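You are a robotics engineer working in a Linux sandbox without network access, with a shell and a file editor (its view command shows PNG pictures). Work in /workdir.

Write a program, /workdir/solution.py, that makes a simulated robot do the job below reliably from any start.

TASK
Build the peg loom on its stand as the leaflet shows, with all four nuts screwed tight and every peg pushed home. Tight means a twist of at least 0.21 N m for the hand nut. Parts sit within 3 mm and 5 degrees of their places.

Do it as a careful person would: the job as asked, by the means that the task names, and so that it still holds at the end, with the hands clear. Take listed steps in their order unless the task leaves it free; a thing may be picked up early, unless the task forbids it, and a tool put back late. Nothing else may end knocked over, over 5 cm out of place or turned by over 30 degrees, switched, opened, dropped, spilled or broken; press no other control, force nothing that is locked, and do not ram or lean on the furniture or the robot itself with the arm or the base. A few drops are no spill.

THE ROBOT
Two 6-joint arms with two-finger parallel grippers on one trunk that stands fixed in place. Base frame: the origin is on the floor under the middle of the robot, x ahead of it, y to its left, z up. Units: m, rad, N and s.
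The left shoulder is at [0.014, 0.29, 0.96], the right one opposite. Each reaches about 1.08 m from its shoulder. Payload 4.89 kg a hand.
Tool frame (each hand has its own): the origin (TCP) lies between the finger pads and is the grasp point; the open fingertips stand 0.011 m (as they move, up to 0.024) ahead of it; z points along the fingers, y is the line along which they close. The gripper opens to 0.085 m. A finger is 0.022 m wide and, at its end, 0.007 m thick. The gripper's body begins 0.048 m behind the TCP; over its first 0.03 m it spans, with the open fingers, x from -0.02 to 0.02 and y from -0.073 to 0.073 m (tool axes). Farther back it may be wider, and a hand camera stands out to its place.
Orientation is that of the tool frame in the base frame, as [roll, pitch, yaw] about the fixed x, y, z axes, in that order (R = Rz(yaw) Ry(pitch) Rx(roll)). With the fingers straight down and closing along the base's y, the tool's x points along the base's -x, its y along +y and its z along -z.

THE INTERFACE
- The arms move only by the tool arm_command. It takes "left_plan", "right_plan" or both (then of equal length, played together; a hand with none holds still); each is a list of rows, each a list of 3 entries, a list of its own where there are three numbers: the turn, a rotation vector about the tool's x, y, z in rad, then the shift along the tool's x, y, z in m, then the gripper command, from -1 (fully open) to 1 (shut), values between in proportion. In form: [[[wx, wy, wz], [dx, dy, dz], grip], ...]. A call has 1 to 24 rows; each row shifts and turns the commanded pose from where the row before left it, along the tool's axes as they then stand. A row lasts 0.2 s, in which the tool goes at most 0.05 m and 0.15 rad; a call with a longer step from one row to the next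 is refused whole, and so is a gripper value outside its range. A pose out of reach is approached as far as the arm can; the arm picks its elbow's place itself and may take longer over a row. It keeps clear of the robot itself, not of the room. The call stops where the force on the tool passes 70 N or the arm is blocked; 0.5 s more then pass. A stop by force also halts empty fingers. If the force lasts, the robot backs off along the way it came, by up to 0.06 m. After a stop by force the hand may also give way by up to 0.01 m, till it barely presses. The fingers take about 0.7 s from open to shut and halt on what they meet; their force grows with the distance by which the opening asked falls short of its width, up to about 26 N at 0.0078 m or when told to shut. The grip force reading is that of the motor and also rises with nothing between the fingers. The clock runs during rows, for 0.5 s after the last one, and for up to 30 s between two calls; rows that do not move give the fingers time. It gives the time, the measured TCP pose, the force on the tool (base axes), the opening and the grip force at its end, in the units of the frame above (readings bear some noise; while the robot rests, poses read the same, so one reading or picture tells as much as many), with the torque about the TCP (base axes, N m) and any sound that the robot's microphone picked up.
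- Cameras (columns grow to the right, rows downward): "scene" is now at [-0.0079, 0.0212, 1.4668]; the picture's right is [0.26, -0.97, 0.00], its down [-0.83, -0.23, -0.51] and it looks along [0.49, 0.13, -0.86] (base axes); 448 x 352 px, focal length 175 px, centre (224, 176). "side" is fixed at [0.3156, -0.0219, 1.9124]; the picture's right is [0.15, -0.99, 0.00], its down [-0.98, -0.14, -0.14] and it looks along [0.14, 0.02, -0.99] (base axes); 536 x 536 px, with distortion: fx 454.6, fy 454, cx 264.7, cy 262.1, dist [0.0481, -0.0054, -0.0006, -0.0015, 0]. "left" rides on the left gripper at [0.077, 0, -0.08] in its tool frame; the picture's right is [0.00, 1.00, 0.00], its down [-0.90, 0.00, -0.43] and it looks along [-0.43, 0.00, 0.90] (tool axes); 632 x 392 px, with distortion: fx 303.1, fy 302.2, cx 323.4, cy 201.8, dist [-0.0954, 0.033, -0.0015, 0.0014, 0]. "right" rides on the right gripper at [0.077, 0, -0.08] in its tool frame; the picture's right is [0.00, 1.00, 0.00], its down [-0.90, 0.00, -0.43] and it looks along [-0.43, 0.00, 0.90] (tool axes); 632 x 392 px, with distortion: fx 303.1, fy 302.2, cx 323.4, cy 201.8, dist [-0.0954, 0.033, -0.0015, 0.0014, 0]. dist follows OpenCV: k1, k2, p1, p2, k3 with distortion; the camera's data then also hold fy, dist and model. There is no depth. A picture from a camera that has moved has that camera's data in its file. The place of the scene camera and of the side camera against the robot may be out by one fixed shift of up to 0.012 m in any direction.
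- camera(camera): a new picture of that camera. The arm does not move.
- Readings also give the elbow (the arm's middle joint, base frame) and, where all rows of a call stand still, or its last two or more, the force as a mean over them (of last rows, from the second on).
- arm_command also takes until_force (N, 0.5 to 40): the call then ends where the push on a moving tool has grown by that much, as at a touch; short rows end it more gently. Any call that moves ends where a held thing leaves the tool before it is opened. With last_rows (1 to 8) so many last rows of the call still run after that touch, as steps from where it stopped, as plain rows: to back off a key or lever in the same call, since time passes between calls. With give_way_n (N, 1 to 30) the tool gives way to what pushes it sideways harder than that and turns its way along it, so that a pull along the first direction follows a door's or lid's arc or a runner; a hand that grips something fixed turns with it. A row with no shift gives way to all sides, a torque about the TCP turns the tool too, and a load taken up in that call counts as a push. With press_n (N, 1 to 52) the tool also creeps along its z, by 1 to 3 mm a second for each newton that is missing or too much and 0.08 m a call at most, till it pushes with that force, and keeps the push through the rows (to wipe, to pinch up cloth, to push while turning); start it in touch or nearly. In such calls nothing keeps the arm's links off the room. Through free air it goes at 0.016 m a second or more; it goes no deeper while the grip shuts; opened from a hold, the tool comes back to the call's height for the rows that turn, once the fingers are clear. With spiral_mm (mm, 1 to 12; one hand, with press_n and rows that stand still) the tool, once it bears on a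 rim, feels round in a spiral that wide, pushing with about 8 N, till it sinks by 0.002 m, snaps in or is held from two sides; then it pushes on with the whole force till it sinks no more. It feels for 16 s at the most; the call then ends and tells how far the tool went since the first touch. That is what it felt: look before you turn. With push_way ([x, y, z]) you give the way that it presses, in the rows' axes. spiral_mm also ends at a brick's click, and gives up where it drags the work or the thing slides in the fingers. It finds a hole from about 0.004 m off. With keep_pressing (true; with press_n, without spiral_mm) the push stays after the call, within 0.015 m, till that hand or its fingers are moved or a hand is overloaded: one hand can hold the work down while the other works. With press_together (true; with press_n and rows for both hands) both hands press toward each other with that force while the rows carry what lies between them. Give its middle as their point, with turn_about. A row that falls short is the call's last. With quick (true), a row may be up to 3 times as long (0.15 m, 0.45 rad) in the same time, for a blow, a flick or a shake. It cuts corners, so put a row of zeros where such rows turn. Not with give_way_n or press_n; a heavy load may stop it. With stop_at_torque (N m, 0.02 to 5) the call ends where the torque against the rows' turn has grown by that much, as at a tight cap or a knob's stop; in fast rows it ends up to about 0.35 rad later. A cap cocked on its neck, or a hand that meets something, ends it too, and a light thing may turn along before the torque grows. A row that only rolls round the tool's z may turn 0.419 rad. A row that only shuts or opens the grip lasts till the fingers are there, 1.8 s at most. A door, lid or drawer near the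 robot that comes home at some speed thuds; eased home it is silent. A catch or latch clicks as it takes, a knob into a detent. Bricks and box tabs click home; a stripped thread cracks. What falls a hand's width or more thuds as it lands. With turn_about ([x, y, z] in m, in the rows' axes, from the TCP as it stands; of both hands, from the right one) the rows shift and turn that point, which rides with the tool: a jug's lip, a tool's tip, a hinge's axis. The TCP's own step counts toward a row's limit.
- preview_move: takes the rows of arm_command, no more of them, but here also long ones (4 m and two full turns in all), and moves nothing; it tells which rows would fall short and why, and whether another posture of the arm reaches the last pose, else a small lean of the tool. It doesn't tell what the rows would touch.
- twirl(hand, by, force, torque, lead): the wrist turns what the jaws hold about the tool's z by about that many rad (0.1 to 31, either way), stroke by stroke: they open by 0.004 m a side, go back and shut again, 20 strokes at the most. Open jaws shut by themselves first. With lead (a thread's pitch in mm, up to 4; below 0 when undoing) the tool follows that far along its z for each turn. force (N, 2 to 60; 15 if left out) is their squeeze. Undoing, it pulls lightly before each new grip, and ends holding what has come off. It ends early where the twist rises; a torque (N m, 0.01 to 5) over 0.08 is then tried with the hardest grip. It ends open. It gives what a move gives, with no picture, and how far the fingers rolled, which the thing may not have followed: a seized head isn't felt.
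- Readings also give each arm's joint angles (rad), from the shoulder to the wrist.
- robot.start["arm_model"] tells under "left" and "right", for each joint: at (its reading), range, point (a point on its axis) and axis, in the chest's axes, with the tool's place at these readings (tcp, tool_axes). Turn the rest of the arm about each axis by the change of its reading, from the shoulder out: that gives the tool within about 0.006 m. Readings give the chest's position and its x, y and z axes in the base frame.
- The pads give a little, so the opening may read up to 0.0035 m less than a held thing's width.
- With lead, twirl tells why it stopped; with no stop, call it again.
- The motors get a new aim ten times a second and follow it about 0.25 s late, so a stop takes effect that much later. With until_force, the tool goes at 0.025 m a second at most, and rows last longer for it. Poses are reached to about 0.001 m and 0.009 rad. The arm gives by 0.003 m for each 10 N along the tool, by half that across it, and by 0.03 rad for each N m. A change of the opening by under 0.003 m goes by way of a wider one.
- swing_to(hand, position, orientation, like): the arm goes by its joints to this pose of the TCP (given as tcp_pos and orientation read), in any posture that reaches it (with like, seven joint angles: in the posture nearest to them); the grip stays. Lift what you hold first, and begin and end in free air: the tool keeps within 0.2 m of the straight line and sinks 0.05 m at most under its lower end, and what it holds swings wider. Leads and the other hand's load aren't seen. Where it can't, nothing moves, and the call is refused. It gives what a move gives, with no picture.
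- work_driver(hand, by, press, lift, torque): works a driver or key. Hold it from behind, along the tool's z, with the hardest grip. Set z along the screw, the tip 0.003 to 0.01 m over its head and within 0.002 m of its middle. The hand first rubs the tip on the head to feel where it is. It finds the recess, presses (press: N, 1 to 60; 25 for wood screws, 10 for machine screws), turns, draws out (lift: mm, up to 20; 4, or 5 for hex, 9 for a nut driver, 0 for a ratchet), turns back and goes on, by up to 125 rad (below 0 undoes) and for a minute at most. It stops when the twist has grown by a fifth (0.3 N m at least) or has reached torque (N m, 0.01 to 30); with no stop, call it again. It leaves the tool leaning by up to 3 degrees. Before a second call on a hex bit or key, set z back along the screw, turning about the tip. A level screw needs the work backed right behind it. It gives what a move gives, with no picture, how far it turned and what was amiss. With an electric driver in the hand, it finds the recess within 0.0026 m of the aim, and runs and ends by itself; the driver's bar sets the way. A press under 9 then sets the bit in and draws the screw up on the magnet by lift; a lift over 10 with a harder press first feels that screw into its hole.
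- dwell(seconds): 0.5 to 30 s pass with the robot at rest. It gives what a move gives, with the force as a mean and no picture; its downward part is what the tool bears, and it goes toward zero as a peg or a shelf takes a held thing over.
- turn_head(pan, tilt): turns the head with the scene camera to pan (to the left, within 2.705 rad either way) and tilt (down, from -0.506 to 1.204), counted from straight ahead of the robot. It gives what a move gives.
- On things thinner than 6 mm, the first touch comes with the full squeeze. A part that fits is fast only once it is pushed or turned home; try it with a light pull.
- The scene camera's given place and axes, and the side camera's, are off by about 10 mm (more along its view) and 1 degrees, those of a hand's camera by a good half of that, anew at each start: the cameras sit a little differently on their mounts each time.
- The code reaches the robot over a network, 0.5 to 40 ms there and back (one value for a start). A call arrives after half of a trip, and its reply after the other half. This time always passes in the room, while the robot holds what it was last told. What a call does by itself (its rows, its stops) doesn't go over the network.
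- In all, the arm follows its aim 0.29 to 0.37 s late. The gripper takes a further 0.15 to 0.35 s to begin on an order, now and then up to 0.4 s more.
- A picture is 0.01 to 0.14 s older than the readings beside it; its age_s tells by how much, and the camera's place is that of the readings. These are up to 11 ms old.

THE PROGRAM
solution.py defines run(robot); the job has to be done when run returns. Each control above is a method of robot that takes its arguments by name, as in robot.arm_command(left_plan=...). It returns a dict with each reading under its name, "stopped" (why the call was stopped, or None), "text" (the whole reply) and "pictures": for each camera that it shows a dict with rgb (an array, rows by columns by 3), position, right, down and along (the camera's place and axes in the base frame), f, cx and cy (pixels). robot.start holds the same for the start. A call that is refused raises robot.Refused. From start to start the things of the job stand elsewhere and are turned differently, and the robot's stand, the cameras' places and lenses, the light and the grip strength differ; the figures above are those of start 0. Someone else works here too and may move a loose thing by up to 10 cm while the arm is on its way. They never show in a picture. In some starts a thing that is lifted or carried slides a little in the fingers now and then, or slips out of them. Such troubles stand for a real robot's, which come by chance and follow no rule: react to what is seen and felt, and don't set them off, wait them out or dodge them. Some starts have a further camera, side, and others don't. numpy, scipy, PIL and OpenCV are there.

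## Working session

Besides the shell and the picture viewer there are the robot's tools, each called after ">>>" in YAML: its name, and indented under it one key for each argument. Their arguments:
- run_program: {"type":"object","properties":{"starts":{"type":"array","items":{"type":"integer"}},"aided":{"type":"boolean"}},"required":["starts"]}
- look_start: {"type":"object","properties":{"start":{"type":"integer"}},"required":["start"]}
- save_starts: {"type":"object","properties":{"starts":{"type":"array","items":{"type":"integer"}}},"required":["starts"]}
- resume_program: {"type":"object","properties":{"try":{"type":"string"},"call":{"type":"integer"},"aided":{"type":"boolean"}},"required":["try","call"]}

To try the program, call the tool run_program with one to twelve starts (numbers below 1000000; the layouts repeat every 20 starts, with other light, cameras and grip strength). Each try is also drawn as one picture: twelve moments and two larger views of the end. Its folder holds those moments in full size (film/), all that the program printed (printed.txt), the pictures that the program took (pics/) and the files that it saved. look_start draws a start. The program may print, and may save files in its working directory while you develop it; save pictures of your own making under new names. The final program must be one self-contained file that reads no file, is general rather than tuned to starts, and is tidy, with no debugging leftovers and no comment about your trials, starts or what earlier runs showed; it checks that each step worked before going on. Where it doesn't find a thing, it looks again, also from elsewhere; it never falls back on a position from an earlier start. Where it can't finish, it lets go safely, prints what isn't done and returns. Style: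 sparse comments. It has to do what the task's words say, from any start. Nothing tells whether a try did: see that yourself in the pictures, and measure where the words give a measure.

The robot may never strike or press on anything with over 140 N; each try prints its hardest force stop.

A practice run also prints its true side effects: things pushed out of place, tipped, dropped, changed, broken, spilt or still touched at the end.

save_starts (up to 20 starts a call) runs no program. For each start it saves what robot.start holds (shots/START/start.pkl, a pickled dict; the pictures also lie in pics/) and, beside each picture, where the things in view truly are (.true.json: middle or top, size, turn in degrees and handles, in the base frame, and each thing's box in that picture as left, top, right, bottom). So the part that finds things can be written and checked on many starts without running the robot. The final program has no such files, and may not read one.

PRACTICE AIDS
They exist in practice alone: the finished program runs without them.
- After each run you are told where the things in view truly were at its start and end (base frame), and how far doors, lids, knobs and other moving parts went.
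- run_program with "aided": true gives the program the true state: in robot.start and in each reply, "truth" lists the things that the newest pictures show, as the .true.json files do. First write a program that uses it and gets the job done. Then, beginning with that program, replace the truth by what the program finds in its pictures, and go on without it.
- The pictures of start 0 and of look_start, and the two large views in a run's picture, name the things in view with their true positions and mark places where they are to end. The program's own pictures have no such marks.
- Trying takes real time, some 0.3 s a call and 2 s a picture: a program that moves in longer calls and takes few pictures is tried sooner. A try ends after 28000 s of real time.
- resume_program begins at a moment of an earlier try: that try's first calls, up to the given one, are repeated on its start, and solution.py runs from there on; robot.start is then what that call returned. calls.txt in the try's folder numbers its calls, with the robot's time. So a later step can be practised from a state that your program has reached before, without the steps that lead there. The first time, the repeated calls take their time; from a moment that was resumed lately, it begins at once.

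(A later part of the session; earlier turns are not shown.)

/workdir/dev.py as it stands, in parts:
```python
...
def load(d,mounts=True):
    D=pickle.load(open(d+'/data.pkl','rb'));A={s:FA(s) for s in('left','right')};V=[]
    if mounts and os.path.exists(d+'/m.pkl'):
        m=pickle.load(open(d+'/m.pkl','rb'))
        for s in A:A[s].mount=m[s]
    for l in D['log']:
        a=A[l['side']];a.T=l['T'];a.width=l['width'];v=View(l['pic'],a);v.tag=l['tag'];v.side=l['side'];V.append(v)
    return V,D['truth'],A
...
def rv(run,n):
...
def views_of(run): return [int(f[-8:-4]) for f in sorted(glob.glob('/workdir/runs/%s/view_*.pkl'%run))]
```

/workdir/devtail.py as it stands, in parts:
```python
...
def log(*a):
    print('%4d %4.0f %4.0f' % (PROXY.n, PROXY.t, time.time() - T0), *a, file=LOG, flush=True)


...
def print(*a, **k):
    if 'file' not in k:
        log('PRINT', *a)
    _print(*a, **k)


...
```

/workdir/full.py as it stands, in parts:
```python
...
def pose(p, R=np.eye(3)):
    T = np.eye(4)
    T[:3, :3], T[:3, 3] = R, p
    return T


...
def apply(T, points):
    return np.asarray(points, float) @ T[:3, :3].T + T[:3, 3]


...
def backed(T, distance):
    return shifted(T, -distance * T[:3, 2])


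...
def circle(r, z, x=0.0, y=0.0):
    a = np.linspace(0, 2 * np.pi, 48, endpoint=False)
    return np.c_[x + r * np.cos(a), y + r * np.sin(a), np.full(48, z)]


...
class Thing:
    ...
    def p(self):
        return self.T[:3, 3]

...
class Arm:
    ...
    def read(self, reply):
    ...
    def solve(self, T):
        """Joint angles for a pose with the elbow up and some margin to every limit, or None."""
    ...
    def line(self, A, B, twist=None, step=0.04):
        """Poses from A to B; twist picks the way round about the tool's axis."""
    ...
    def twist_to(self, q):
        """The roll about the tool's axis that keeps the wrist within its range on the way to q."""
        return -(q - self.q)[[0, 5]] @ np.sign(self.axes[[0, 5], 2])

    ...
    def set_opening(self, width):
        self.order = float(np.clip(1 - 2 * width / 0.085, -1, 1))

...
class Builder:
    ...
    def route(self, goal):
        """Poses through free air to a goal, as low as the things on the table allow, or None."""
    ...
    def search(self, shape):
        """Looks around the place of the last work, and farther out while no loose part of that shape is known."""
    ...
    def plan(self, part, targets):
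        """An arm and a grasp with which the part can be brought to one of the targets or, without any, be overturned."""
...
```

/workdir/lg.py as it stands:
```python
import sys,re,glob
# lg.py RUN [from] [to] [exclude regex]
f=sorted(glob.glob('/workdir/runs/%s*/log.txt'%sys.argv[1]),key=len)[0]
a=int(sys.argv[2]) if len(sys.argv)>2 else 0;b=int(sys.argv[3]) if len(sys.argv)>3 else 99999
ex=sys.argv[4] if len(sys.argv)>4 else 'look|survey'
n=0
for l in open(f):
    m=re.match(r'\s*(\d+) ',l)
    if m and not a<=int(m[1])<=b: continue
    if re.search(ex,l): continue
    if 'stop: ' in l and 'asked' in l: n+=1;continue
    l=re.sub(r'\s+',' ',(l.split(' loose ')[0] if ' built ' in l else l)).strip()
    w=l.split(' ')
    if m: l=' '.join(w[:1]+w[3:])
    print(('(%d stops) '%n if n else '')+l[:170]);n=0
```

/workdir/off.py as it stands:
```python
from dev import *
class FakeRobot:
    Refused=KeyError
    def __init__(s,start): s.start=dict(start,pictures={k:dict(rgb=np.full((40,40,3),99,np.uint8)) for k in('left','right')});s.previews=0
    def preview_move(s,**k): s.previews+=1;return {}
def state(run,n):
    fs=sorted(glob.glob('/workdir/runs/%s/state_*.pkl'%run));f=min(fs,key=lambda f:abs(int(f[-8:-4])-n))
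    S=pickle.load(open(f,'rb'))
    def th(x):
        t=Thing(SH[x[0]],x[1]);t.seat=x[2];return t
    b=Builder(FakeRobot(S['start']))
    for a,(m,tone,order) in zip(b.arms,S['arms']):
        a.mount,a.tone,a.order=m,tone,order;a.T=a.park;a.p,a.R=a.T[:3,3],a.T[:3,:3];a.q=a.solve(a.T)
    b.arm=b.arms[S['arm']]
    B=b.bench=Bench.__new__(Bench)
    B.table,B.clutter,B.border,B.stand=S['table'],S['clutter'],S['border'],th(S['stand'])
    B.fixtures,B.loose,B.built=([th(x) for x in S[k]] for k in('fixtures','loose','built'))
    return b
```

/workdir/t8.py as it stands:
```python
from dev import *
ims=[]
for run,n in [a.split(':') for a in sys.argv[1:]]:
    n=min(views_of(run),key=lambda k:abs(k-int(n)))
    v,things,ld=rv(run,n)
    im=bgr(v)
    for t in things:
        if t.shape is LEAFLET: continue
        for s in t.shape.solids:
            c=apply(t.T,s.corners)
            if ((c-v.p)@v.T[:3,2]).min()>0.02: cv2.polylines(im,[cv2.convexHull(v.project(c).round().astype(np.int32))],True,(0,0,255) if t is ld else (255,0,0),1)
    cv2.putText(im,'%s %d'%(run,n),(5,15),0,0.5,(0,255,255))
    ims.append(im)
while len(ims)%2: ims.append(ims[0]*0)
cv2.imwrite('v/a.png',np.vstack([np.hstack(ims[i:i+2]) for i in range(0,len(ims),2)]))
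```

View /workdir/v/a.png

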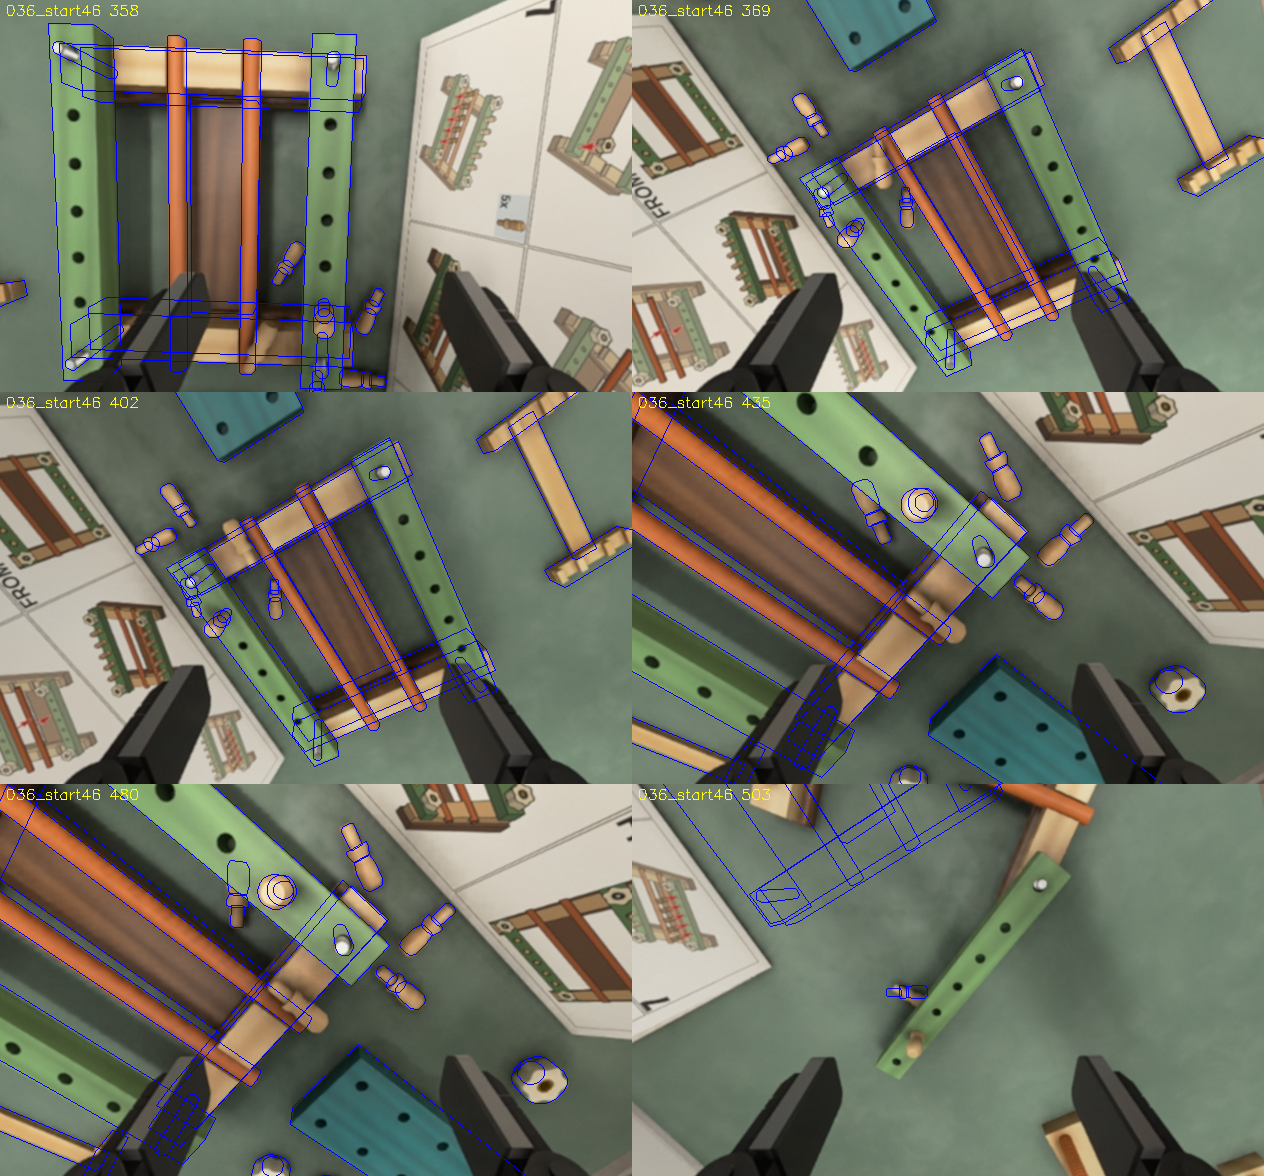

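```bash
cd /workdir; cat > t28.py <<'E'
import glob,re
for f in sorted(glob.glob('runs/0[23]*/log.txt')):
    L=open(f).read().split('\n')
    calls={int(l.split()[0]):l for l in open(f.replace('log.txt','calls.txt')) if l[:1].isdigit()}
    for i,l in enumerate(L):
        if 'stop:' in l and 'left the tool' in l:
            take=[x for x in L[:i] if ' take ' in x][-1];w=[x for x in L[:i] if 'width' in x][-1]
            n0=int(w.split()[0]);n=int(l.split()[0])
            nxt=[x for x in L[i:] if ' take ' in x or 'rescue' in x][:1]
            print(f[5:17],re.sub(r'\s+',' ',take)[:60],'| grip',n0,calls[n0].split()[1],'slip',n,calls[n].split()[1],re.search(r'row \d+',l)[0],[calls[k].split()[1] for k in range(n0+1,n)],'|',re.sub(r'\s+',' ',nxt[0])[:60] if nxt else '')
E
python t28.py
```

```text
Traceback (most recent call last):
  File "/workdir/t28.py", line 7, in <module>
    take=[x for x in L[:i] if ' take ' in x][-1];w=[x for x in L[:i] if 'width' in x][-1]
                                                   ~~~~~~~~~~~~~~~~~~~~~~~~~~~~~~~~~~^^^^
IndexError: list index out of range
```

```bash
cd /workdir; python lg.py 036_start49 135 9999 'look|survey|update|loom w0.[4-9]|above|guide|hold|insert|harder| ! (install|rescue|extract|take)|width \[|astray\?|free_hand' | cut -c1-110 | head -90
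```

```text
155 seated q0.87 m0.95 n268 [-0.16 -1.09 0. ]
155 install rod [26. 0.] built 4
156 take left rod at [334.16 211.16 758.06] slack 0.014
163 width [12.1]
180 seated q0.82 m0.50 n187 [-0.15 0.93 0. ]
180 install rod [-26. 0.] built 5
181 take left rod at [289.98 210.11 758.06] slack 0.014
189 width [12.]
203 seated q0.82 m0.50 n187 [ 0.39 -0.47 0. ]
203 install peg [-82. 31.] built 6
205 take left peg at [347.47 41.74 759.56] slack 0.014
213 width [12.6]
216 DROPPED peg [396.4 242. 886.1]
217 PRINT trying again: the peg has slipped out
219 search
228 install peg [-82. 31.] built 6
230 take left peg at [353.98 213.87 759.56] slack 0.014
238 width [13.]
241 DROPPED peg [395.9 242.8 885.5]
242 PRINT trying again: the peg has slipped out
244 search
253 install peg [-82. 31.] built 6
255 take left peg at [279.54 61.41 759.56] slack 0.014
262 width [12.8]
265 DROPPED peg [396.5 244.9 884.4]
266 PRINT trying again: the peg has slipped out
268 search
290 astray [0.]
290 install peg [-82. 31.] built 6
290 rescue
293 extract
298 rough width [30.3 21.66]
298 PRINT trying again: the fingers missed the peg
300 search
323 astray [0.]
323 install peg [-82. 31.] built 6
323 rescue
335 nudge
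335 ! nudge the fingers can not get at the peg
335 PRINT trying again: the fingers can not get at the peg
337 search
360 astray [0.]
360 install peg [-82. 31.] built 6
360 rescue
372 nudge
372 ! nudge the fingers can not get at the peg
372 PRINT trying again: the fingers can not get at the peg
374 search
397 astray [0.]
397 install peg [-82. 31.] built 6
397 rescue
409 nudge
409 ! nudge the fingers can not get at the peg
409 PRINT trying again: the fingers can not get at the peg
411 search
434 astray [0.]
434 install peg [-82. 31.] built 6
434 rescue
446 nudge
446 ! nudge the fingers can not get at the peg
446 PRINT trying again: the fingers can not get at the peg
446 PRINT stopped: gave up on a peg
446 withdraw
447 PRINT not done: 2 x peg not in place, 4 x nut not tight
447 end
```

```bash
cd /workdir; sed -i "s/w=\[x for x in L\[:i\] if 'width' in x\]\[-1\]/w=([x for x in L[:i] if 'width' in x] or [take])[-1]/" t28.py; python t28.py;  python t8.py 036_start49:288 036_start49:310 036_start49:320 036_start49:430
```

```text
029_start0/l  163 0 109 take left nut at [419.62 -82.57 749.09] slack 0.0 | grip 163 312.8 slip 173 330.8 row 9 ['316.2', '316.2', '318.6', '320.0', '321.5', '323.6', '325.0', '326.7', '328.4'] |  181 346 134 take left nut at [427.36 -69.14 749.09] slack 0
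029_start0/l  336 624 371 take left nut at [550.97 171.94 805.09] slack 0 | grip 336 624.0 slip 351 653.0 row 2 ['636.9', '636.9', '639.2', '640.7', '642.7', '644.4', '646.3', '647.2', '648.0', '648.9', '649.7', '650.6', '651.4', '652.2'] |  360 670 409 take left nut at [538.32 148.37 805.09] slack 0
029_start0/l  360 670 409 take left nut at [538.32 148.37 805.09] slack 0 | grip 360 669.5 slip 375 694.5 row 3 ['678.2', '678.2', '680.5', '682.0', '684.0', '685.7', '687.6', '688.4', '689.2', '690.0', '690.8', '691.6', '692.5', '693.3'] |  384 711 449 take left nut at [523.69 127.97 805.09] slack 0Traceback (most recent call last):
  File "/workdir/t28.py", line 4, in <module>
    calls={int(l.split()[0]):l for l in open(f.replace('log.txt','calls.txt')) if l[:1].isdigit()}
                                        ~~~~^^^^^^^^^^^^^^^^^^^^^^^^^^^^^^^^^^
FileNotFoundError: [Errno 2] No such file or directory: 'runs/030_start0/calls.txt'
```

View /workdir/v/a.png

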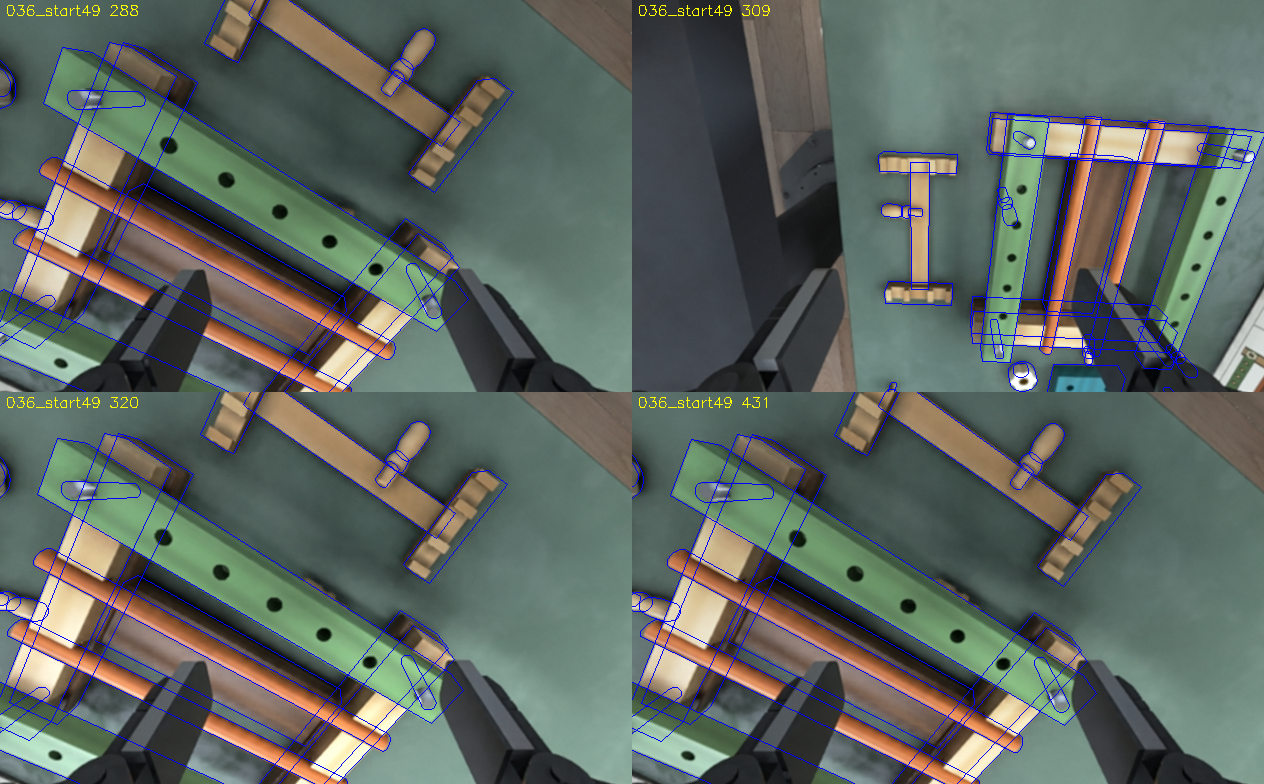

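```bash
cd /workdir; cat > t28.py <<'E'
import glob,re,os
for f in sorted(glob.glob('runs/03*/log.txt')):
    L=open(f).read().split('\n')
    c=f.replace('log.txt','calls.txt')
    calls={int(l.split()[0]):l for l in open(c) if l[:1].isdigit()} if os.path.exists(c) else {}
    for i,l in enumerate(L):
        if 'stop:' in l and 'left the tool' in l or 'PRINT' in l and 'slipped out' in l and not any('DROPPED' in x or 'left the' in x for x in L[i-6:i]):
            j=[k for k,x in enumerate(L[:i]) if ' take ' in x][-1]
            print(f[5:17]);print('\n'.join('     '+re.sub(r'\s+',' ',x)[:90] for x in L[j:i+1] if 'look' not in x))
            nxt=[x for x in L[i:] if ' take ' in x or 'rescue' in x][:1]
            print('   ->',re.sub(r'\s+',' ',nxt[0])[:70] if nxt else '')
E
python t28.py
```

```text
032_start0/l
      732 1324 2164 take left nut at [ 299.98 -127.23 748.57] slack 0.014
      743 1345 2184 stop: stopped in row 15 (left hand): the held thing left the tool; the comm
   ->  755 1360 2210 take left nut at [339.8 -63.89 748.57] slack 0.014
033_start0/l
      96 241 432 take left bar at [443.79 354.5 748.61] slack 0.014
      104 256 442 width [28.1]
      106 260 444 stop: stopped in row 8 (left hand): the held thing left the tool; the command
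   ->  114 276 459 take left bar at [451.84 495.55 748.61] slack 0.014
033_start0/l
      114 276 459 take left bar at [451.84 495.55 748.61] slack 0.014
      122 295 470 width [27.9]
      125 301 476 hold q0.59 m0.87 n175 [-0.31 0. -0.26 -4.28]
      125 301 477 loom w0.47 q0.64 m0.68 n478 [-0.18 -0.29 -0.32]
      125 301 477 guide q0.97 m0.50 n195 [ 0.06 -0.84 2.8 ]
      130 310 497 above [ 0.35 -0.03 2.28 3.59 -1.84]
      133 316 505 insert [ 0.65 -0.33 -0.04 -1.2 0. 6.3 ]
      139 325 513 loom w0.52 q0.66 m0.71 n592 [-0.08 -0.01 0.55]
      139 325 513 seated q0.90 m0.97 n264 [-0.26 -1.2 0. ]
      139 325 513 install bar [-82. 0.] built 3 loose ro ro nu nu nu nu pe pe pe pe pe pe pe pe
      139 325 513 relay 
      191 325 547 rescue 
      199 348 557 rough width [17.9 18. ]
      201 352 561 set_down 
      206 362 570 stop: stopped in row 2 (left hand): the force on the tool changed by as much 
      208 366 573 search 
      208 366 573 survey 
      216 379 584 update 
      216 379 588 survey 
      221 390 599 astray [ 1. 437.44 385.51 753.12]
      221 390 599 install bar [-82. 0.] built 3 loose ro ro nu nu nu nu pe pe pe pe pe pe pe pe
      221 390 599 rescue 
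      228 407 608 rough width [17.8 28. ]
      230 411 612 set_down 
      234 420 619 stop: stopped in row 9 (left hand): the force on the tool changed by as much 
      237 425 622 search 
      237 425 622 survey 
      245 438 633 update 
      245 438 636 survey 
      250 447 646 astray [ 1. 449.56 386.06 756.1 ]
      250 447 646 install bar [-82. 0.] built 3 loose ro ro nu nu nu nu pe pe pe pe pe pe pe pe
      250 447 646 rescue 
      258 466 656 rough width [18. 28.]
      260 470 659 set_down 
      264 478 666 stop: stopped in row 6 (left hand): the force on the tool changed by as much 
      268 485 671 search 
      268 485 671 survey 
      276 498 682 update 
      276 498 686 survey 
      281 509 697 astray [ 1. 439.03 387.13 750.75]
      281 509 697 install bar [-82. 0.] built 3 loose ro ro nu nu nu nu pe pe pe pe pe pe pe pe
      281 509 697 rescue 
      289 528 708 rough width [17.8 28. ]
      291 532 711 set_down 
      295 541 719 stop: stopped in row 10 (left hand): the force on the tool changed by as much
      297 545 721 search 
      297 545 721 survey 
      305 558 732 update 
      305 558 734 survey 
      310 567 744 astray [ 1. 441.99 384.83 748.44]
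      310 567 744 install bar [-82. 0.] built 3 loose ro ro nu nu nu nu pe pe pe pe pe pe pe pe
      310 567 744 rescue 
      315 581 751 rough width [18.1 28. ]
      317 585 754 set_down 
      322 596 764 stop: stopped in row 4 (left hand): the force on the tool changed by as much 
      324 599 766 search 
      324 599 766 survey 
      332 612 777 update 
      332 612 781 survey 
      337 623 790 astray [ 1. 443.42 385.69 747.69]
      337 623 790 install bar [-82. 0.] built 3 loose ro ro nu nu nu nu pe pe pe pe pe pe pe pe
      337 623 790 rescue 
      343 637 799 rough width [18. 28.]
      345 641 803 set_down 
      350 652 812 stop: stopped in row 4 (left hand): the force on the tool changed by as much 
      352 656 814 search 
      352 656 814 survey 
      360 669 825 update 
      360 669 828 survey 
      365 678 838 astray [ 1. 439.14 385.15 756.63]
      365 678 838 install bar [-82. 0.] built 3 loose ro ro nu nu nu nu pe pe pe pe pe pe pe pe
      365 678 838 rescue 
      372 694 847 rough width [18.3 28. ]
      374 698 851 set_down 
      378 707 858 stop: stopped in row 7 (left hand): the force on the tool changed by as much 
      380 711 861 search 
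      380 711 861 survey 
      388 724 876 update 
      388 724 879 survey 
      393 734 892 astray [ 1. 440.15 385.48 756.85]
      393 734 892 install bar [-82. 0.] built 3 loose ro ro nu nu nu nu pe pe pe pe pe pe pe pe
      393 734 892 rescue 
      402 753 906 rough width [17.7 28. ]
      404 757 910 set_down 
      408 765 920 stop: stopped in row 5 (left hand): the force on the tool changed by as much 
      410 769 922 search 
      410 769 922 survey 
      418 782 935 update 
      418 782 938 survey 
      423 792 950 astray [ 1. 442.7 386.41 758.12]
      423 792 950 install bar [-82. 0.] built 3 loose ro ro nu nu nu nu pe pe pe pe pe pe pe pe
      423 792 950 rescue 
      429 809 963 rough width [18. 28.]
      431 813 968 set_down 
      435 821 979 stop: stopped in row 4 (left hand): the force on the tool changed by as much 
      437 825 982 search 
      437 825 982 survey 
      445 838 996 update 
      445 838 998 survey 
      450 847 1011 astray [ 1. 438.87 384.77 753.42]
      450 847 1011 install bar [-82. 0.] built 3 loose ro ro nu nu nu nu pe pe pe pe pe pe pe p
      450 847 1011 rescue 
      456 862 1024 rough width [18.1 28. ]
      457 864 1026 stop: stopped in row 7 (left hand): the held thing left the tool; the comman
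   ->  457 864 1026 ! rescue the bar has slipped out
033_start0/l
      114 276 459 take left bar at [451.84 495.55 748.61] slack 0.014
      122 295 470 width [27.9]
      125 301 476 hold q0.59 m0.87 n175 [-0.31 0. -0.26 -4.28]
      125 301 477 loom w0.47 q0.64 m0.68 n478 [-0.18 -0.29 -0.32]
      125 301 477 guide q0.97 m0.50 n195 [ 0.06 -0.84 2.8 ]
      130 310 497 above [ 0.35 -0.03 2.28 3.59 -1.84]
      133 316 505 insert [ 0.65 -0.33 -0.04 -1.2 0. 6.3 ]
      139 325 513 loom w0.52 q0.66 m0.71 n592 [-0.08 -0.01 0.55]
      139 325 513 seated q0.90 m0.97 n264 [-0.26 -1.2 0. ]
      139 325 513 install bar [-82. 0.] built 3 loose ro ro nu nu nu nu pe pe pe pe pe pe pe pe
      139 325 513 relay 
      191 325 547 rescue 
      199 348 557 rough width [17.9 18. ]
      201 352 561 set_down 
      206 362 570 stop: stopped in row 2 (left hand): the force on the tool changed by as much 
      208 366 573 search 
      208 366 573 survey 
      216 379 584 update 
      216 379 588 survey 
      221 390 599 astray [ 1. 437.44 385.51 753.12]
      221 390 599 install bar [-82. 0.] built 3 loose ro ro nu nu nu nu pe pe pe pe pe pe pe pe
      221 390 599 rescue 
      228 407 608 rough width [17.8 28. ]
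      230 411 612 set_down 
      234 420 619 stop: stopped in row 9 (left hand): the force on the tool changed by as much 
      237 425 622 search 
      237 425 622 survey 
      245 438 633 update 
      245 438 636 survey 
      250 447 646 astray [ 1. 449.56 386.06 756.1 ]
      250 447 646 install bar [-82. 0.] built 3 loose ro ro nu nu nu nu pe pe pe pe pe pe pe pe
      250 447 646 rescue 
      258 466 656 rough width [18. 28.]
      260 470 659 set_down 
      264 478 666 stop: stopped in row 6 (left hand): the force on the tool changed by as much 
      268 485 671 search 
      268 485 671 survey 
      276 498 682 update 
      276 498 686 survey 
      281 509 697 astray [ 1. 439.03 387.13 750.75]
      281 509 697 install bar [-82. 0.] built 3 loose ro ro nu nu nu nu pe pe pe pe pe pe pe pe
      281 509 697 rescue 
      289 528 708 rough width [17.8 28. ]
      291 532 711 set_down 
      295 541 719 stop: stopped in row 10 (left hand): the force on the tool changed by as much
      297 545 721 search 
      297 545 721 survey 
      305 558 732 update 
      305 558 734 survey 
      310 567 744 astray [ 1. 441.99 384.83 748.44]
      310 567 744 install bar [-82. 0.] built 3 loose ro ro nu nu nu nu pe pe pe pe pe pe pe pe
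      310 567 744 rescue 
      315 581 751 rough width [18.1 28. ]
      317 585 754 set_down 
      322 596 764 stop: stopped in row 4 (left hand): the force on the tool changed by as much 
      324 599 766 search 
      324 599 766 survey 
      332 612 777 update 
      332 612 781 survey 
      337 623 790 astray [ 1. 443.42 385.69 747.69]
      337 623 790 install bar [-82. 0.] built 3 loose ro ro nu nu nu nu pe pe pe pe pe pe pe pe
      337 623 790 rescue 
      343 637 799 rough width [18. 28.]
      345 641 803 set_down 
      350 652 812 stop: stopped in row 4 (left hand): the force on the tool changed by as much 
      352 656 814 search 
      352 656 814 survey 
      360 669 825 update 
      360 669 828 survey 
      365 678 838 astray [ 1. 439.14 385.15 756.63]
      365 678 838 install bar [-82. 0.] built 3 loose ro ro nu nu nu nu pe pe pe pe pe pe pe pe
      365 678 838 rescue 
      372 694 847 rough width [18.3 28. ]
      374 698 851 set_down 
      378 707 858 stop: stopped in row 7 (left hand): the force on the tool changed by as much 
      380 711 861 search 
      380 711 861 survey 
      388 724 876 update 
      388 724 879 survey 
      393 734 892 astray [ 1. 440.15 385.48 756.85]
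      393 734 892 install bar [-82. 0.] built 3 loose ro ro nu nu nu nu pe pe pe pe pe pe pe pe
      393 734 892 rescue 
      402 753 906 rough width [17.7 28. ]
      404 757 910 set_down 
      408 765 920 stop: stopped in row 5 (left hand): the force on the tool changed by as much 
      410 769 922 search 
      410 769 922 survey 
      418 782 935 update 
      418 782 938 survey 
      423 792 950 astray [ 1. 442.7 386.41 758.12]
      423 792 950 install bar [-82. 0.] built 3 loose ro ro nu nu nu nu pe pe pe pe pe pe pe pe
      423 792 950 rescue 
      429 809 963 rough width [18. 28.]
      431 813 968 set_down 
      435 821 979 stop: stopped in row 4 (left hand): the force on the tool changed by as much 
      437 825 982 search 
      437 825 982 survey 
      445 838 996 update 
      445 838 998 survey 
      450 847 1011 astray [ 1. 438.87 384.77 753.42]
      450 847 1011 install bar [-82. 0.] built 3 loose ro ro nu nu nu nu pe pe pe pe pe pe pe p
      450 847 1011 rescue 
      456 862 1024 rough width [18.1 28. ]
      457 864 1026 stop: stopped in row 7 (left hand): the held thing left the tool; the comman
      457 864 1026 ! rescue the bar has slipped out
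      457 864 1026 ! install the bar has slipped out
      457 864 1026 PRINT trying again: the bar has slipped out
      457 864 1026 free_hand 
      459 868 1029 search 
      459 868 1029 survey 
      467 881 1045 update 
      467 881 1048 survey 
      472 891 1060 astray [ 1. 438.1 383.54 753.86]
      472 891 1060 install bar [-82. 0.] built 3 loose ro ro nu nu nu nu pe pe pe pe pe pe pe p
      472 891 1060 rescue 
      478 905 1072 rough width [18.1 28. ]
      480 909 1077 set_down 
      484 918 1088 stop: stopped in row 7 (left hand): the force on the tool changed by as much
      486 922 1091 search 
      486 922 1091 survey 
      494 935 1104 update 
      494 935 1107 survey 
      499 944 1119 astray [ 1. 443.01 412.19 752.86]
      499 944 1119 install bar [-82. 0.] built 3 loose ro ro nu nu nu nu pe pe pe pe pe pe pe p
      499 944 1119 rescue 
      507 962 1136 rough width [18.1 28. ]
      509 966 1142 set_down 
      510 968 1145 stop: stopped in row 9 (left hand): the held thing left the tool; the comman
   ->  510 968 1145 ! rescue the bar has slipped out
033_start42/
      165 345 607 take left nut at [530.14 41.65 748.5 ] slack 0.014
      171 357 615 width [30.8]
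      174 361 619 stop: stopped in row 9 (left hand): the held thing left the tool; the command
   ->  184 379 640 take left nut at [383.46 79.11 748.5 ] slack 0.014
033_start55/
      45 120 312 take left rail at [790.96 244.48 748.94] slack 0.014
      53 170 350 width [26.1]
      55 174 353 stop: stopped in row 8 (left hand): the held thing left the tool; the commande
   ->  63 191 375 take left rail at [882.62 318.59 748.94] slack 0.014
034_start42/
      79 198 555 take left rail at [337.3 472.43 748.78] slack 0.014
      85 210 565 width [26.1]
      86 212 567 ! install the rail has slipped out
      86 212 567 PRINT trying again: the rail has slipped out
   ->  98 228 590 take left rail at [338.14 469.96 748.78] slack 0.014
036_start3/l
      253 500 856 take left bar at [342.08 503.08 749.35] slack 0.014
      260 515 868 width [28.]
      262 519 872 stop: stopped in row 8 (left hand): the held thing left the tool; the command
   ->  278 536 896 take left bar at [360.67 451.69 749.35] slack 0.014
```

```bash
cd /workdir; ls shots/100 shots/100/pics; python - <<'E'
import json,glob
f=sorted(glob.glob('/workdir/shots/100/pics/*.true.json'))
for x in f[:4]:
    d=json.load(open(x));print(x,type(d),len(d))
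d=json.load(open([x for x in f if 'scene' in x][0]))
for t in (d if isinstance(d,list) else d['things']): print(str(t)[:230])
E
ls runs/018* | head -5; ls -d runs/01[89]*
```

```text
shots/100:
pics
start.pkl

shots/100/pics:
000_left.json
000_left.png
000_left.true.json
000_right.json
000_right.png
000_right.true.json
000_scene.json
000_scene.png
000_scene.true.json
000_side.json
000_side.png
000_side.true.json
/workdir/shots/100/pics/000_left.true.json <class 'dict'> 2
/workdir/shots/100/pics/000_right.true.json <class 'dict'> 2
/workdir/shots/100/pics/000_scene.true.json <class 'dict'> 2
/workdir/shots/100/pics/000_side.true.json <class 'dict'> 2
{'name': 'loom stand', 'centre': [0.492, 0.11, 0.773], 'size': [0.236, 0.21, 0.065], 'yaw': -90.0, 'tilt': 0, 'foot_top_z': [0.74, 0.805], 'box': [185, 152, 238, 196]}
{'name': 'notched rail', 'centre': [0.504, 0.284, 0.749], 'size': [0.21, 0.026, 0.018], 'yaw': 168.0, 'tilt': 0, 'foot_top_z': [0.74, 0.758], 'box': [167, 153, 191, 187]}
{'name': 'peg bar', 'centre': [0.444, 0.354, 0.749], 'size': [0.236, 0.028, 0.018], 'yaw': -2.0, 'tilt': 0, 'foot_top_z': [0.74, 0.758], 'box': [151, 157, 174, 199]}
{'name': 'lease rod', 'centre': [0.301, 0.163, 0.758], 'size': [0.24, 0.012, 0.012], 'yaw': -89.0, 'tilt': 0, 'foot_top_z': [0.752, 0.764], 'box': [167, 203, 222, 211]}
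{'name': 'warp peg', 'centre': [0.302, -0.248, 0.76], 'size': [0.013, 0.013, 0.039], 'yaw': -75.0, 'tilt': 0, 'foot_top_z': [0.74, 0.779]}
{'name': 'warp peg', 'centre': [0.655, -0.158, 0.76], 'size': [0.013, 0.013, 0.039], 'yaw': -60.0, 'tilt': 0, 'foot_top_z': [0.74, 0.779]}
{'name': 'warp peg', 'centre': [0.378, -0.239, 0.76], 'size': [0.013, 0.013, 0.039], 'yaw': -24.0, 'tilt': 0, 'foot_top_z': [0.74, 0.779]}
{'name': 'warp peg', 'centre': [0.275, -0.198, 0.76], 'size': [0.013, 0.013, 0.039], 'yaw': -45.0, 'tilt': 0, 'foot_top_z': [0.74, 0.779]}
{'name': 'warp peg', 'centre': [0.421, -0.181, 0.76], 'size': [0.013, 0.013, 0.039], 'yaw': 166.0, 'tilt': 0, 'foot_top_z': [0.74, 0.779]}
{'name': 'notched rail', 'centre': [0.507, 0.426, 0.749], 'size': [0.21, 0.026, 0.018], 'yaw': 2.0, 'tilt': 0, 'foot_top_z': [0.74, 0.758], 'box': [144, 149, 162, 183]}
{'name': 'peg bar', 'centre': [0.452, 0.495, 0.749], 'size': [0.236, 0.028, 0.018], 'yaw': 10.0, 'tilt': 0, 'foot_top_z': [0.74, 0.758], 'box': [127, 153, 145, 194]}
{'name': 'lease rod', 'centre': [0.345, 0.164, 0.758], 'size': [0.24, 0.012, 0.012], 'yaw': -89.0, 'tilt': 0, 'foot_top_z': [0.752, 0.764], 'box': [170, 194, 223, 202]}
{'name': 'warp peg', 'centre': [0.641, -0.195, 0.76], 'size': [0.013, 0.013, 0.039], 'yaw': 171.0, 'tilt': 0, 'foot_top_z': [0.74, 0.779]}
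{'name': 'warp peg', 'centre': [0.606, -0.256, 0.76], 'size': [0.013, 0.013, 0.039], 'yaw': -65.0, 'tilt': 0, 'foot_top_z': [0.74, 0.779]}
{'name': 'warp peg', 'centre': [0.436, -0.255, 0.76], 'size': [0.013, 0.013, 0.039], 'yaw': -75.0, 'tilt': 0, 'foot_top_z': [0.74, 0.779]}
{'name': 'warp peg', 'centre': [0.373, -0.16, 0.76], 'size': [0.013, 0.013, 0.039], 'yaw': 7.0, 'tilt': 0, 'foot_top_z': [0.74, 0.779]}
runs/018_start15:
calls.txt
data.pkl
film
film.png
runs/018_start15
runs/018_start7
runs/019_start21
runs/019_start22
runs/019_start24
runs/019_start26
runs/019_start29
runs/019_start31
runs/019_start33
runs/019_start34
runs/019_start37
runs/019_start38
```

```bash
cd /workdir; cat > t29.py <<'E'
import json,glob,numpy as np,cv2,collections
ims=[];names=collections.Counter()
for s in range(100,120):
    T={}
    for x in glob.glob('/workdir/shots/%d/pics/*.true.json'%s):
        for t in json.load(open(x))['things']:
            T[(t['name'],tuple(t.get('centre',t.get('top',[0,0,0]))))]=t
    im=np.full((300,330,3),255,np.uint8)
    px=lambda p:np.int32(np.c_[165-(p[:,1]-0.12)*280,300-(p[:,0]-0.0)*280])
    for (n,c),t in T.items():
        names[n]+=1
        if 'size' not in t: continue
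        a=np.radians(t['yaw']);R=np.array([[np.cos(a),-np.sin(a)],[np.sin(a),np.cos(a)]]);h=np.array(t['size'][:2])/2
        if n=='warp peg' and t['tilt']>30: h=np.array([0.015,0.015])
        P=np.array([[1,1],[1,-1],[-1,-1],[-1,1]])*h@R.T+c[:2]
        col={'loom stand':(0,0,200),'warp peg':(0,140,255),'peg bar':(0,160,0),'lease rod':(0,80,255),'notched rail':(0,200,200)}.get(n,(200,0,0))
        cv2.polylines(im,[px(P)],True,col,1)
    cv2.circle(im,tuple(map(int,px(np.zeros((1,2)))[0])),20,(0,0,0),1)
    cv2.putText(im,str(s%20),(5,15),0,0.5,(0,0,0));cv2.rectangle(im,(0,0),(329,299),(0,0,0));ims.append(im)
print(names)
cv2.imwrite('v/a.png',np.vstack([np.hstack(ims[i:i+5]) for i in range(0,20,5)]))
E
python t29.py
```

```text
Counter({'warp peg': 180, 'notched rail': 40, 'peg bar': 40, 'lease rod': 40, 'loom stand': 20})
```

```bash
cd /workdir; cat t22.py | head -30; cat > t29.py <<'E'
from off import *
ims=[]
for run in '033_start0 034_start21 034_start22 036_start3 036_start24 034_start5 033_start46 034_start47 034_start49 036_start33 036_start15'.split():
    b=state(run,0).bench
    im=np.full((400,420,3),255,np.uint8)
    px=lambda p:np.int32(np.c_[210-(p[:,1]-0.12)*380,400-(p[:,0]-0.0)*380])
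    for t in b.things:
        for s in t.shape.solids: cv2.polylines(im,[cv2.convexHull(px(apply(t.T,s.corners)))],True,(0,0,255) if t in b.loose else (255,0,0),1)
    for p in px(b.clutter): cv2.circle(im,tuple(map(int,p)),0,(0,155,155))
    cv2.polylines(im,[px(b.border[:,0])],True,(0,155,155),1)
    cv2.circle(im,tuple(map(int,px(np.zeros((1,2)))[0])),20,(0,0,0),1)
    cv2.putText(im,run,(5,15),0,0.5,(0,0,0));cv2.rectangle(im,(0,0),(419,399),(0,0,0));ims.append(im)
ims.append(ims[0]*0)
cv2.imwrite('v/a.png',np.vstack([np.hstack(ims[i:i+4]) for i in range(0,12,4)]))
E
python t29.py
```

```text
from off import *
# offline replay of the first survey: t22.py RUN...
for run in sys.argv[1:]:
    b=state(run,0);B=b.bench;n0=int(sorted(glob.glob('runs/%s/state_*.pkl'%run))[0][-8:-4])
    V=[]
    for n in views_of(run):
        if n<=n0:
            v=rv(run,n)[0];v.arm.mount=b.arms[v.arm.side=='right'].mount;v.remount(v.arm.mount);v.blank_fingers();V.append(v)
    was=len(B.loose)
    B.loose=[];B.fixtures=[t for t in B.fixtures if t.shape is not RACK];B.note=lambda *a:None
    t=time.time();B.update(V,B.stand.p,0.5)
    print(run,was,{s.name:B.missing(s) for s in KIT if B.missing(s)},[t.shape.name for t in B.loose if not t.upright],'%.0fs'%(time.time()-t),[t.p for t in B.loose if t.shape is BAR])
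    print('   ',[(t.p*1000).round() for t in B.loose if not t.upright])
    cv2.imwrite('v/%s.png'%run,plot(B,V,0.0015))
```

View /workdir/v/a.png

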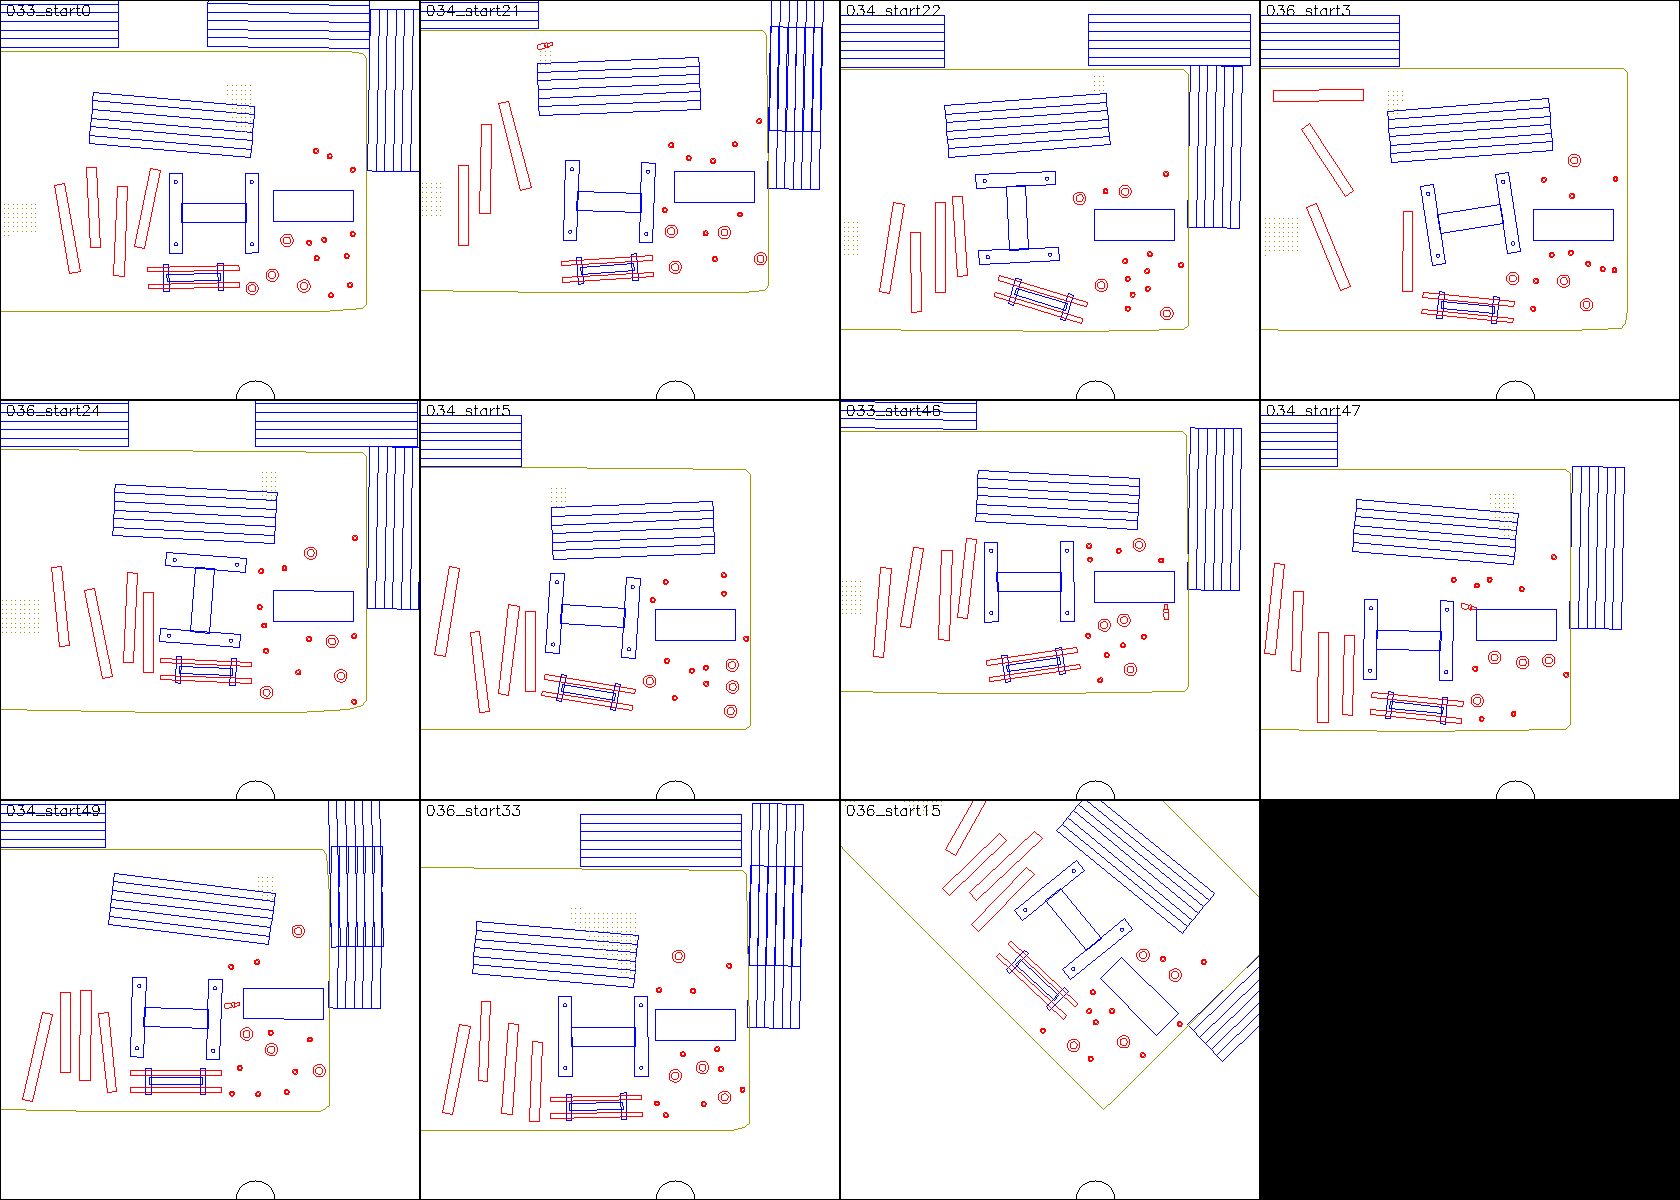

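```bash
cd /workdir; F='look|survey|update|loom w0.[4-9]|above|guide|hold|insert|harder| ! (install|rescue|extract|take|overturn)|width \[|astray\?|free_hand|search'; python lg.py 036_start33 0 9999 "$F" | cut -c1-110 | head -40; echo; python lg.py 036_start3 0 9999 "$F" | cut -c1-110 | head -60
```

```text
3 overview
54 install rail [ 0. 100.] built 0
55 take left rail at [311.39 366.93 749. ] slack 0.014
64 width [26.]
66 DROPPED rail [410.5 248.4 878.3]
67 PRINT trying again: the rail has slipped out
77 install rail [ 0. 100.] built 0
77 take left rail at [417.55 503.33 749. ] slack 0.014
84 width [26.3]
100 seated q0.97 m0.95 n207 [ 0.96 -0.53 0. ]
100 install rail [ 0. -100.] built 1
106 relay
111 take left rail at [336.09 383.08 749. ] slack 0.014
120 width [26.]
121 set_down
(1 stops) 126 install rail [ 0. -100.] built 1
128 overturn
128 take left rail at [529.51 464.64 749.15] slack 0.014
130 PRINT trying again: no free way for the left arm
138 install rail [ 0. -100.] built 1
141 overturn
141 take left rail at [529.67 463.93 749.15] slack 0.014
144 PRINT trying again: no free way for the left arm
152 install rail [ 0. -100.] built 1
154 overturn
154 take left rail at [529.77 464.15 749.15] slack 0.014
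157 PRINT trying again: no free way for the left arm
165 install rail [ 0. -100.] built 1
167 overturn
167 take left rail at [529.85 463.96 749.15] slack 0.014
170 PRINT trying again: no free way for the left arm
178 install rail [ 0. -100.] built 1
181 overturn
181 take left rail at [529.76 464.01 749.15] slack 0.014
184 PRINT trying again: no free way for the left arm
192 install rail [ 0. -100.] built 1
196 overturn
196 take left rail at [529.81 464.1 749.15] slack 0.014
199 PRINT trying again: no free way for the left arm
207 install rail [ 0. -100.] built 1

3 overview
57 FLIP rail True
57 overturn
57 take left rail at [368.1 394.93 749.35] slack 0.014
66 width [26.1]
67 set_down
(1 stops) 73 unfold
88 relay
102 take left bar at [409.79 344.9 749.35] slack 0.014
109 width [28.2]
110 set_down
(1 stops) 119 FLIP bar True
119 overturn
119 take left bar at [377.71 394.17 749.61] slack 0.014
127 width [28.]
128 set_down
(1 stops) 134 unfold
143 install rail [ 0. 100.] built 0
144 take left rail at [391.46 283.28 749.35] slack 0.014
151 width [26.]
167 seated q0.92 m0.95 n206 [ 1.35 -1.71 0. ]
167 install rail [ 0. -100.] built 1
170 overturn
170 take left rail at [631.57 495.26 749.35] slack 0.014
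188 stop: stopped in row 3 (left hand): the arm was blocked (forearm on something outside); the commanded pose
188 PRINT trying again: stopped in row 3 (left hand): the arm was blocked (forearm on something outside); the 
196 install rail [ 0. -100.] built 1
200 overturn
200 take left rail at [631.56 495.18 749.35] slack 0.014
208 width [25.9]
209 set_down
(1 stops) 214 unfold
224 install rail [ 0. -100.] built 1
224 take left rail at [624.62 514.63 749.35] slack 0.014
232 width [26.3]
252 seated q0.95 m0.95 n205 [0.07 0.02 0. ]
252 install bar [82. 0.] built 2
253 take left bar at [342.08 503.08 749.35] slack 0.014
260 width [28.]
262 stop: stopped in row 8 (left hand): the held thing left the tool; the commanded pose is now the measured o
262 PRINT trying again: the bar has slipped out
273 install bar [82. 0.] built 2
278 overturn
278 take left bar at [360.67 451.69 749.35] slack 0.014
287 width [27.9]
288 set_down
(1 stops) 293 unfold
303 install bar [82. 0.] built 2
304 take left bar at [352.47 445.3 749.35] slack 0.014
310 width [27.9]
326 seated q0.81 m0.97 n266 [0.15 0.57 0. ]
326 install bar [-82. 0.] built 3
332 relay
335 take left bar at [801.71 518.33 749.35] slack 0.014
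344 width [28.1]
345 set_down
(1 stops) 350 install bar [-82. 0.] built 3
353 overturn
353 take left bar at [728.51 517.39 749.61] slack 0.014
356 PRINT trying again: no free way for the left arm
```

```bash
cd /workdir; cat > t30.py <<'E'
from off import *
for run,n,k in (('036_start33',126,130),('036_start3',350,356)):
    b=state(run,n);B=b.bench
    k=max(x for x in views_of(run) if x<=k);v=rv(run,k)[0];print(run,k,v.hand[:3,3],v.hand[:3,2])
    part=[t for t in B.loose if not t.upright and t.shape.long][0]
    arm=b.arms[0];arm.T=v.hand;arm.p,arm.R=arm.T[:3,3],arm.T[:3,:3];arm.q=arm.solve(arm.T);b.arm=arm
    print(arm.q)
    a,g,w,s=b.plan(part,[]);G=part.T@g;print(G[:3,3],G[:3,2],arm.solve(G))
    arm.set_opening(w+s);arm.width=w+s
    for goal in (G@pose((0.03,0,-0.15)),backed(G,0.08),backed(G,0.03)):
        print(arm.solve(goal),b.route(goal) is not None)
        q=arm.solve(goal)
        if q is not None: print([None if arm.solve(T) is None else arm.solve(T)[[4,5]].round(2).tolist() for T in arm.line(arm.T,goal,arm.twist_to(q))])
E
python t30.py
```

```text
036_start33 130 [0.5485 0.6652 0.8775] [-0.0742 -0.8147 -0.5752]
[-0.9178  0.6569  1.4571  1.2367  1.12   -0.3506]
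[0.5384 0.5613 0.765 ] [-0.0754 -0.8157 -0.5735] [-0.8225  0.7019  1.7624  1.6171  1.048  -0.4154]
[-0.9193  0.662   1.4542  1.236   1.1215 -0.3445] True
[[1.12, -0.34]]
[-0.8855  0.6967  1.5976  1.4248  1.0956 -0.3686] True
[[1.11, -0.36], [1.1, -0.37]]
[-0.8473  0.6961  1.7046  1.5443  1.0666 -0.3967] False
[[1.11, -0.36], [1.09, -0.37], [1.08, -0.38], [1.07, -0.4]]
036_start3 356 [0.619  0.7007 0.8745] [ 0.4195 -0.7016 -0.576 ]
[-0.988   0.5934  1.656   1.6972  0.743  -0.8694]
[0.6722 0.6119 0.7651] [ 0.4192 -0.7038 -0.5735] [-0.8324  0.7716  1.7648  2.1426  0.6701 -1.0832]
[-0.9911  0.5945  1.65    1.6849  0.7432 -0.8659] True
[[0.74, -0.87]]
[-0.9326  0.6874  1.7181  1.9027  0.7136 -0.9417] True
[[0.73, -0.9], [0.71, -0.94]]
[-0.8706  0.7366  1.7522  2.0517  0.6855 -1.0276] False
[[0.73, -0.91], [0.71, -0.94], [0.7, -0.99], [0.69, -1.03]]
```

```bash
cd /workdir; python lg.py 036_start3 167 200 'xxx' | cut -c1-200; python t8.py 036_start3:172 036_start3:191 036_start3:193 036_start3:203; ls runs/036_start3/film | head -20
```

```text
167 look left 32
167 loom w0.59 q0.78 m0.50 n383 [-0.5 1.06 0.21]
167 seated q0.92 m0.95 n206 [ 1.35 -1.71 0. ]
167 install rail [ 0. -100.] built 1
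170 overturn
170 take left rail at [631.57 495.26 749.35] slack 0.014
173 look left 33
188 stop: stopped in row 3 (left hand): the arm was blocked (forearm on something outside); the commanded pose is now the measured one {'until_force': 5}
188 ! take stopped in row 3 (left hand): the arm was blocked (forearm on something outside); the commanded pose is now the measured one
188 ! overturn stopped in row 3 (left hand): the arm was blocked (forearm on something outside); the commanded pose is now the measured one
188 ! install stopped in row 3 (left hand): the arm was blocked (forearm on something outside); the commanded pose is now the measured one
188 PRINT trying again: stopped in row 3 (left hand): the arm was blocked (forearm on something outside); the commanded pose is now the measured one
188 free_hand
190 search
190 survey
192 look left 34
194 look left 35
196 look left 36
196 update
196 install rail [ 0. -100.] built 1
200 overturn
200 take left rail at [631.56 495.18 749.35] slack 0.014
00_0s.png
01_28s.png
02_80s.png
03_109s.png
04_168s.png
05_241s.png
06_299s.png
07_416s.png
08_519s.png
09_643s.png
10_886s.png
11_982s.png
```

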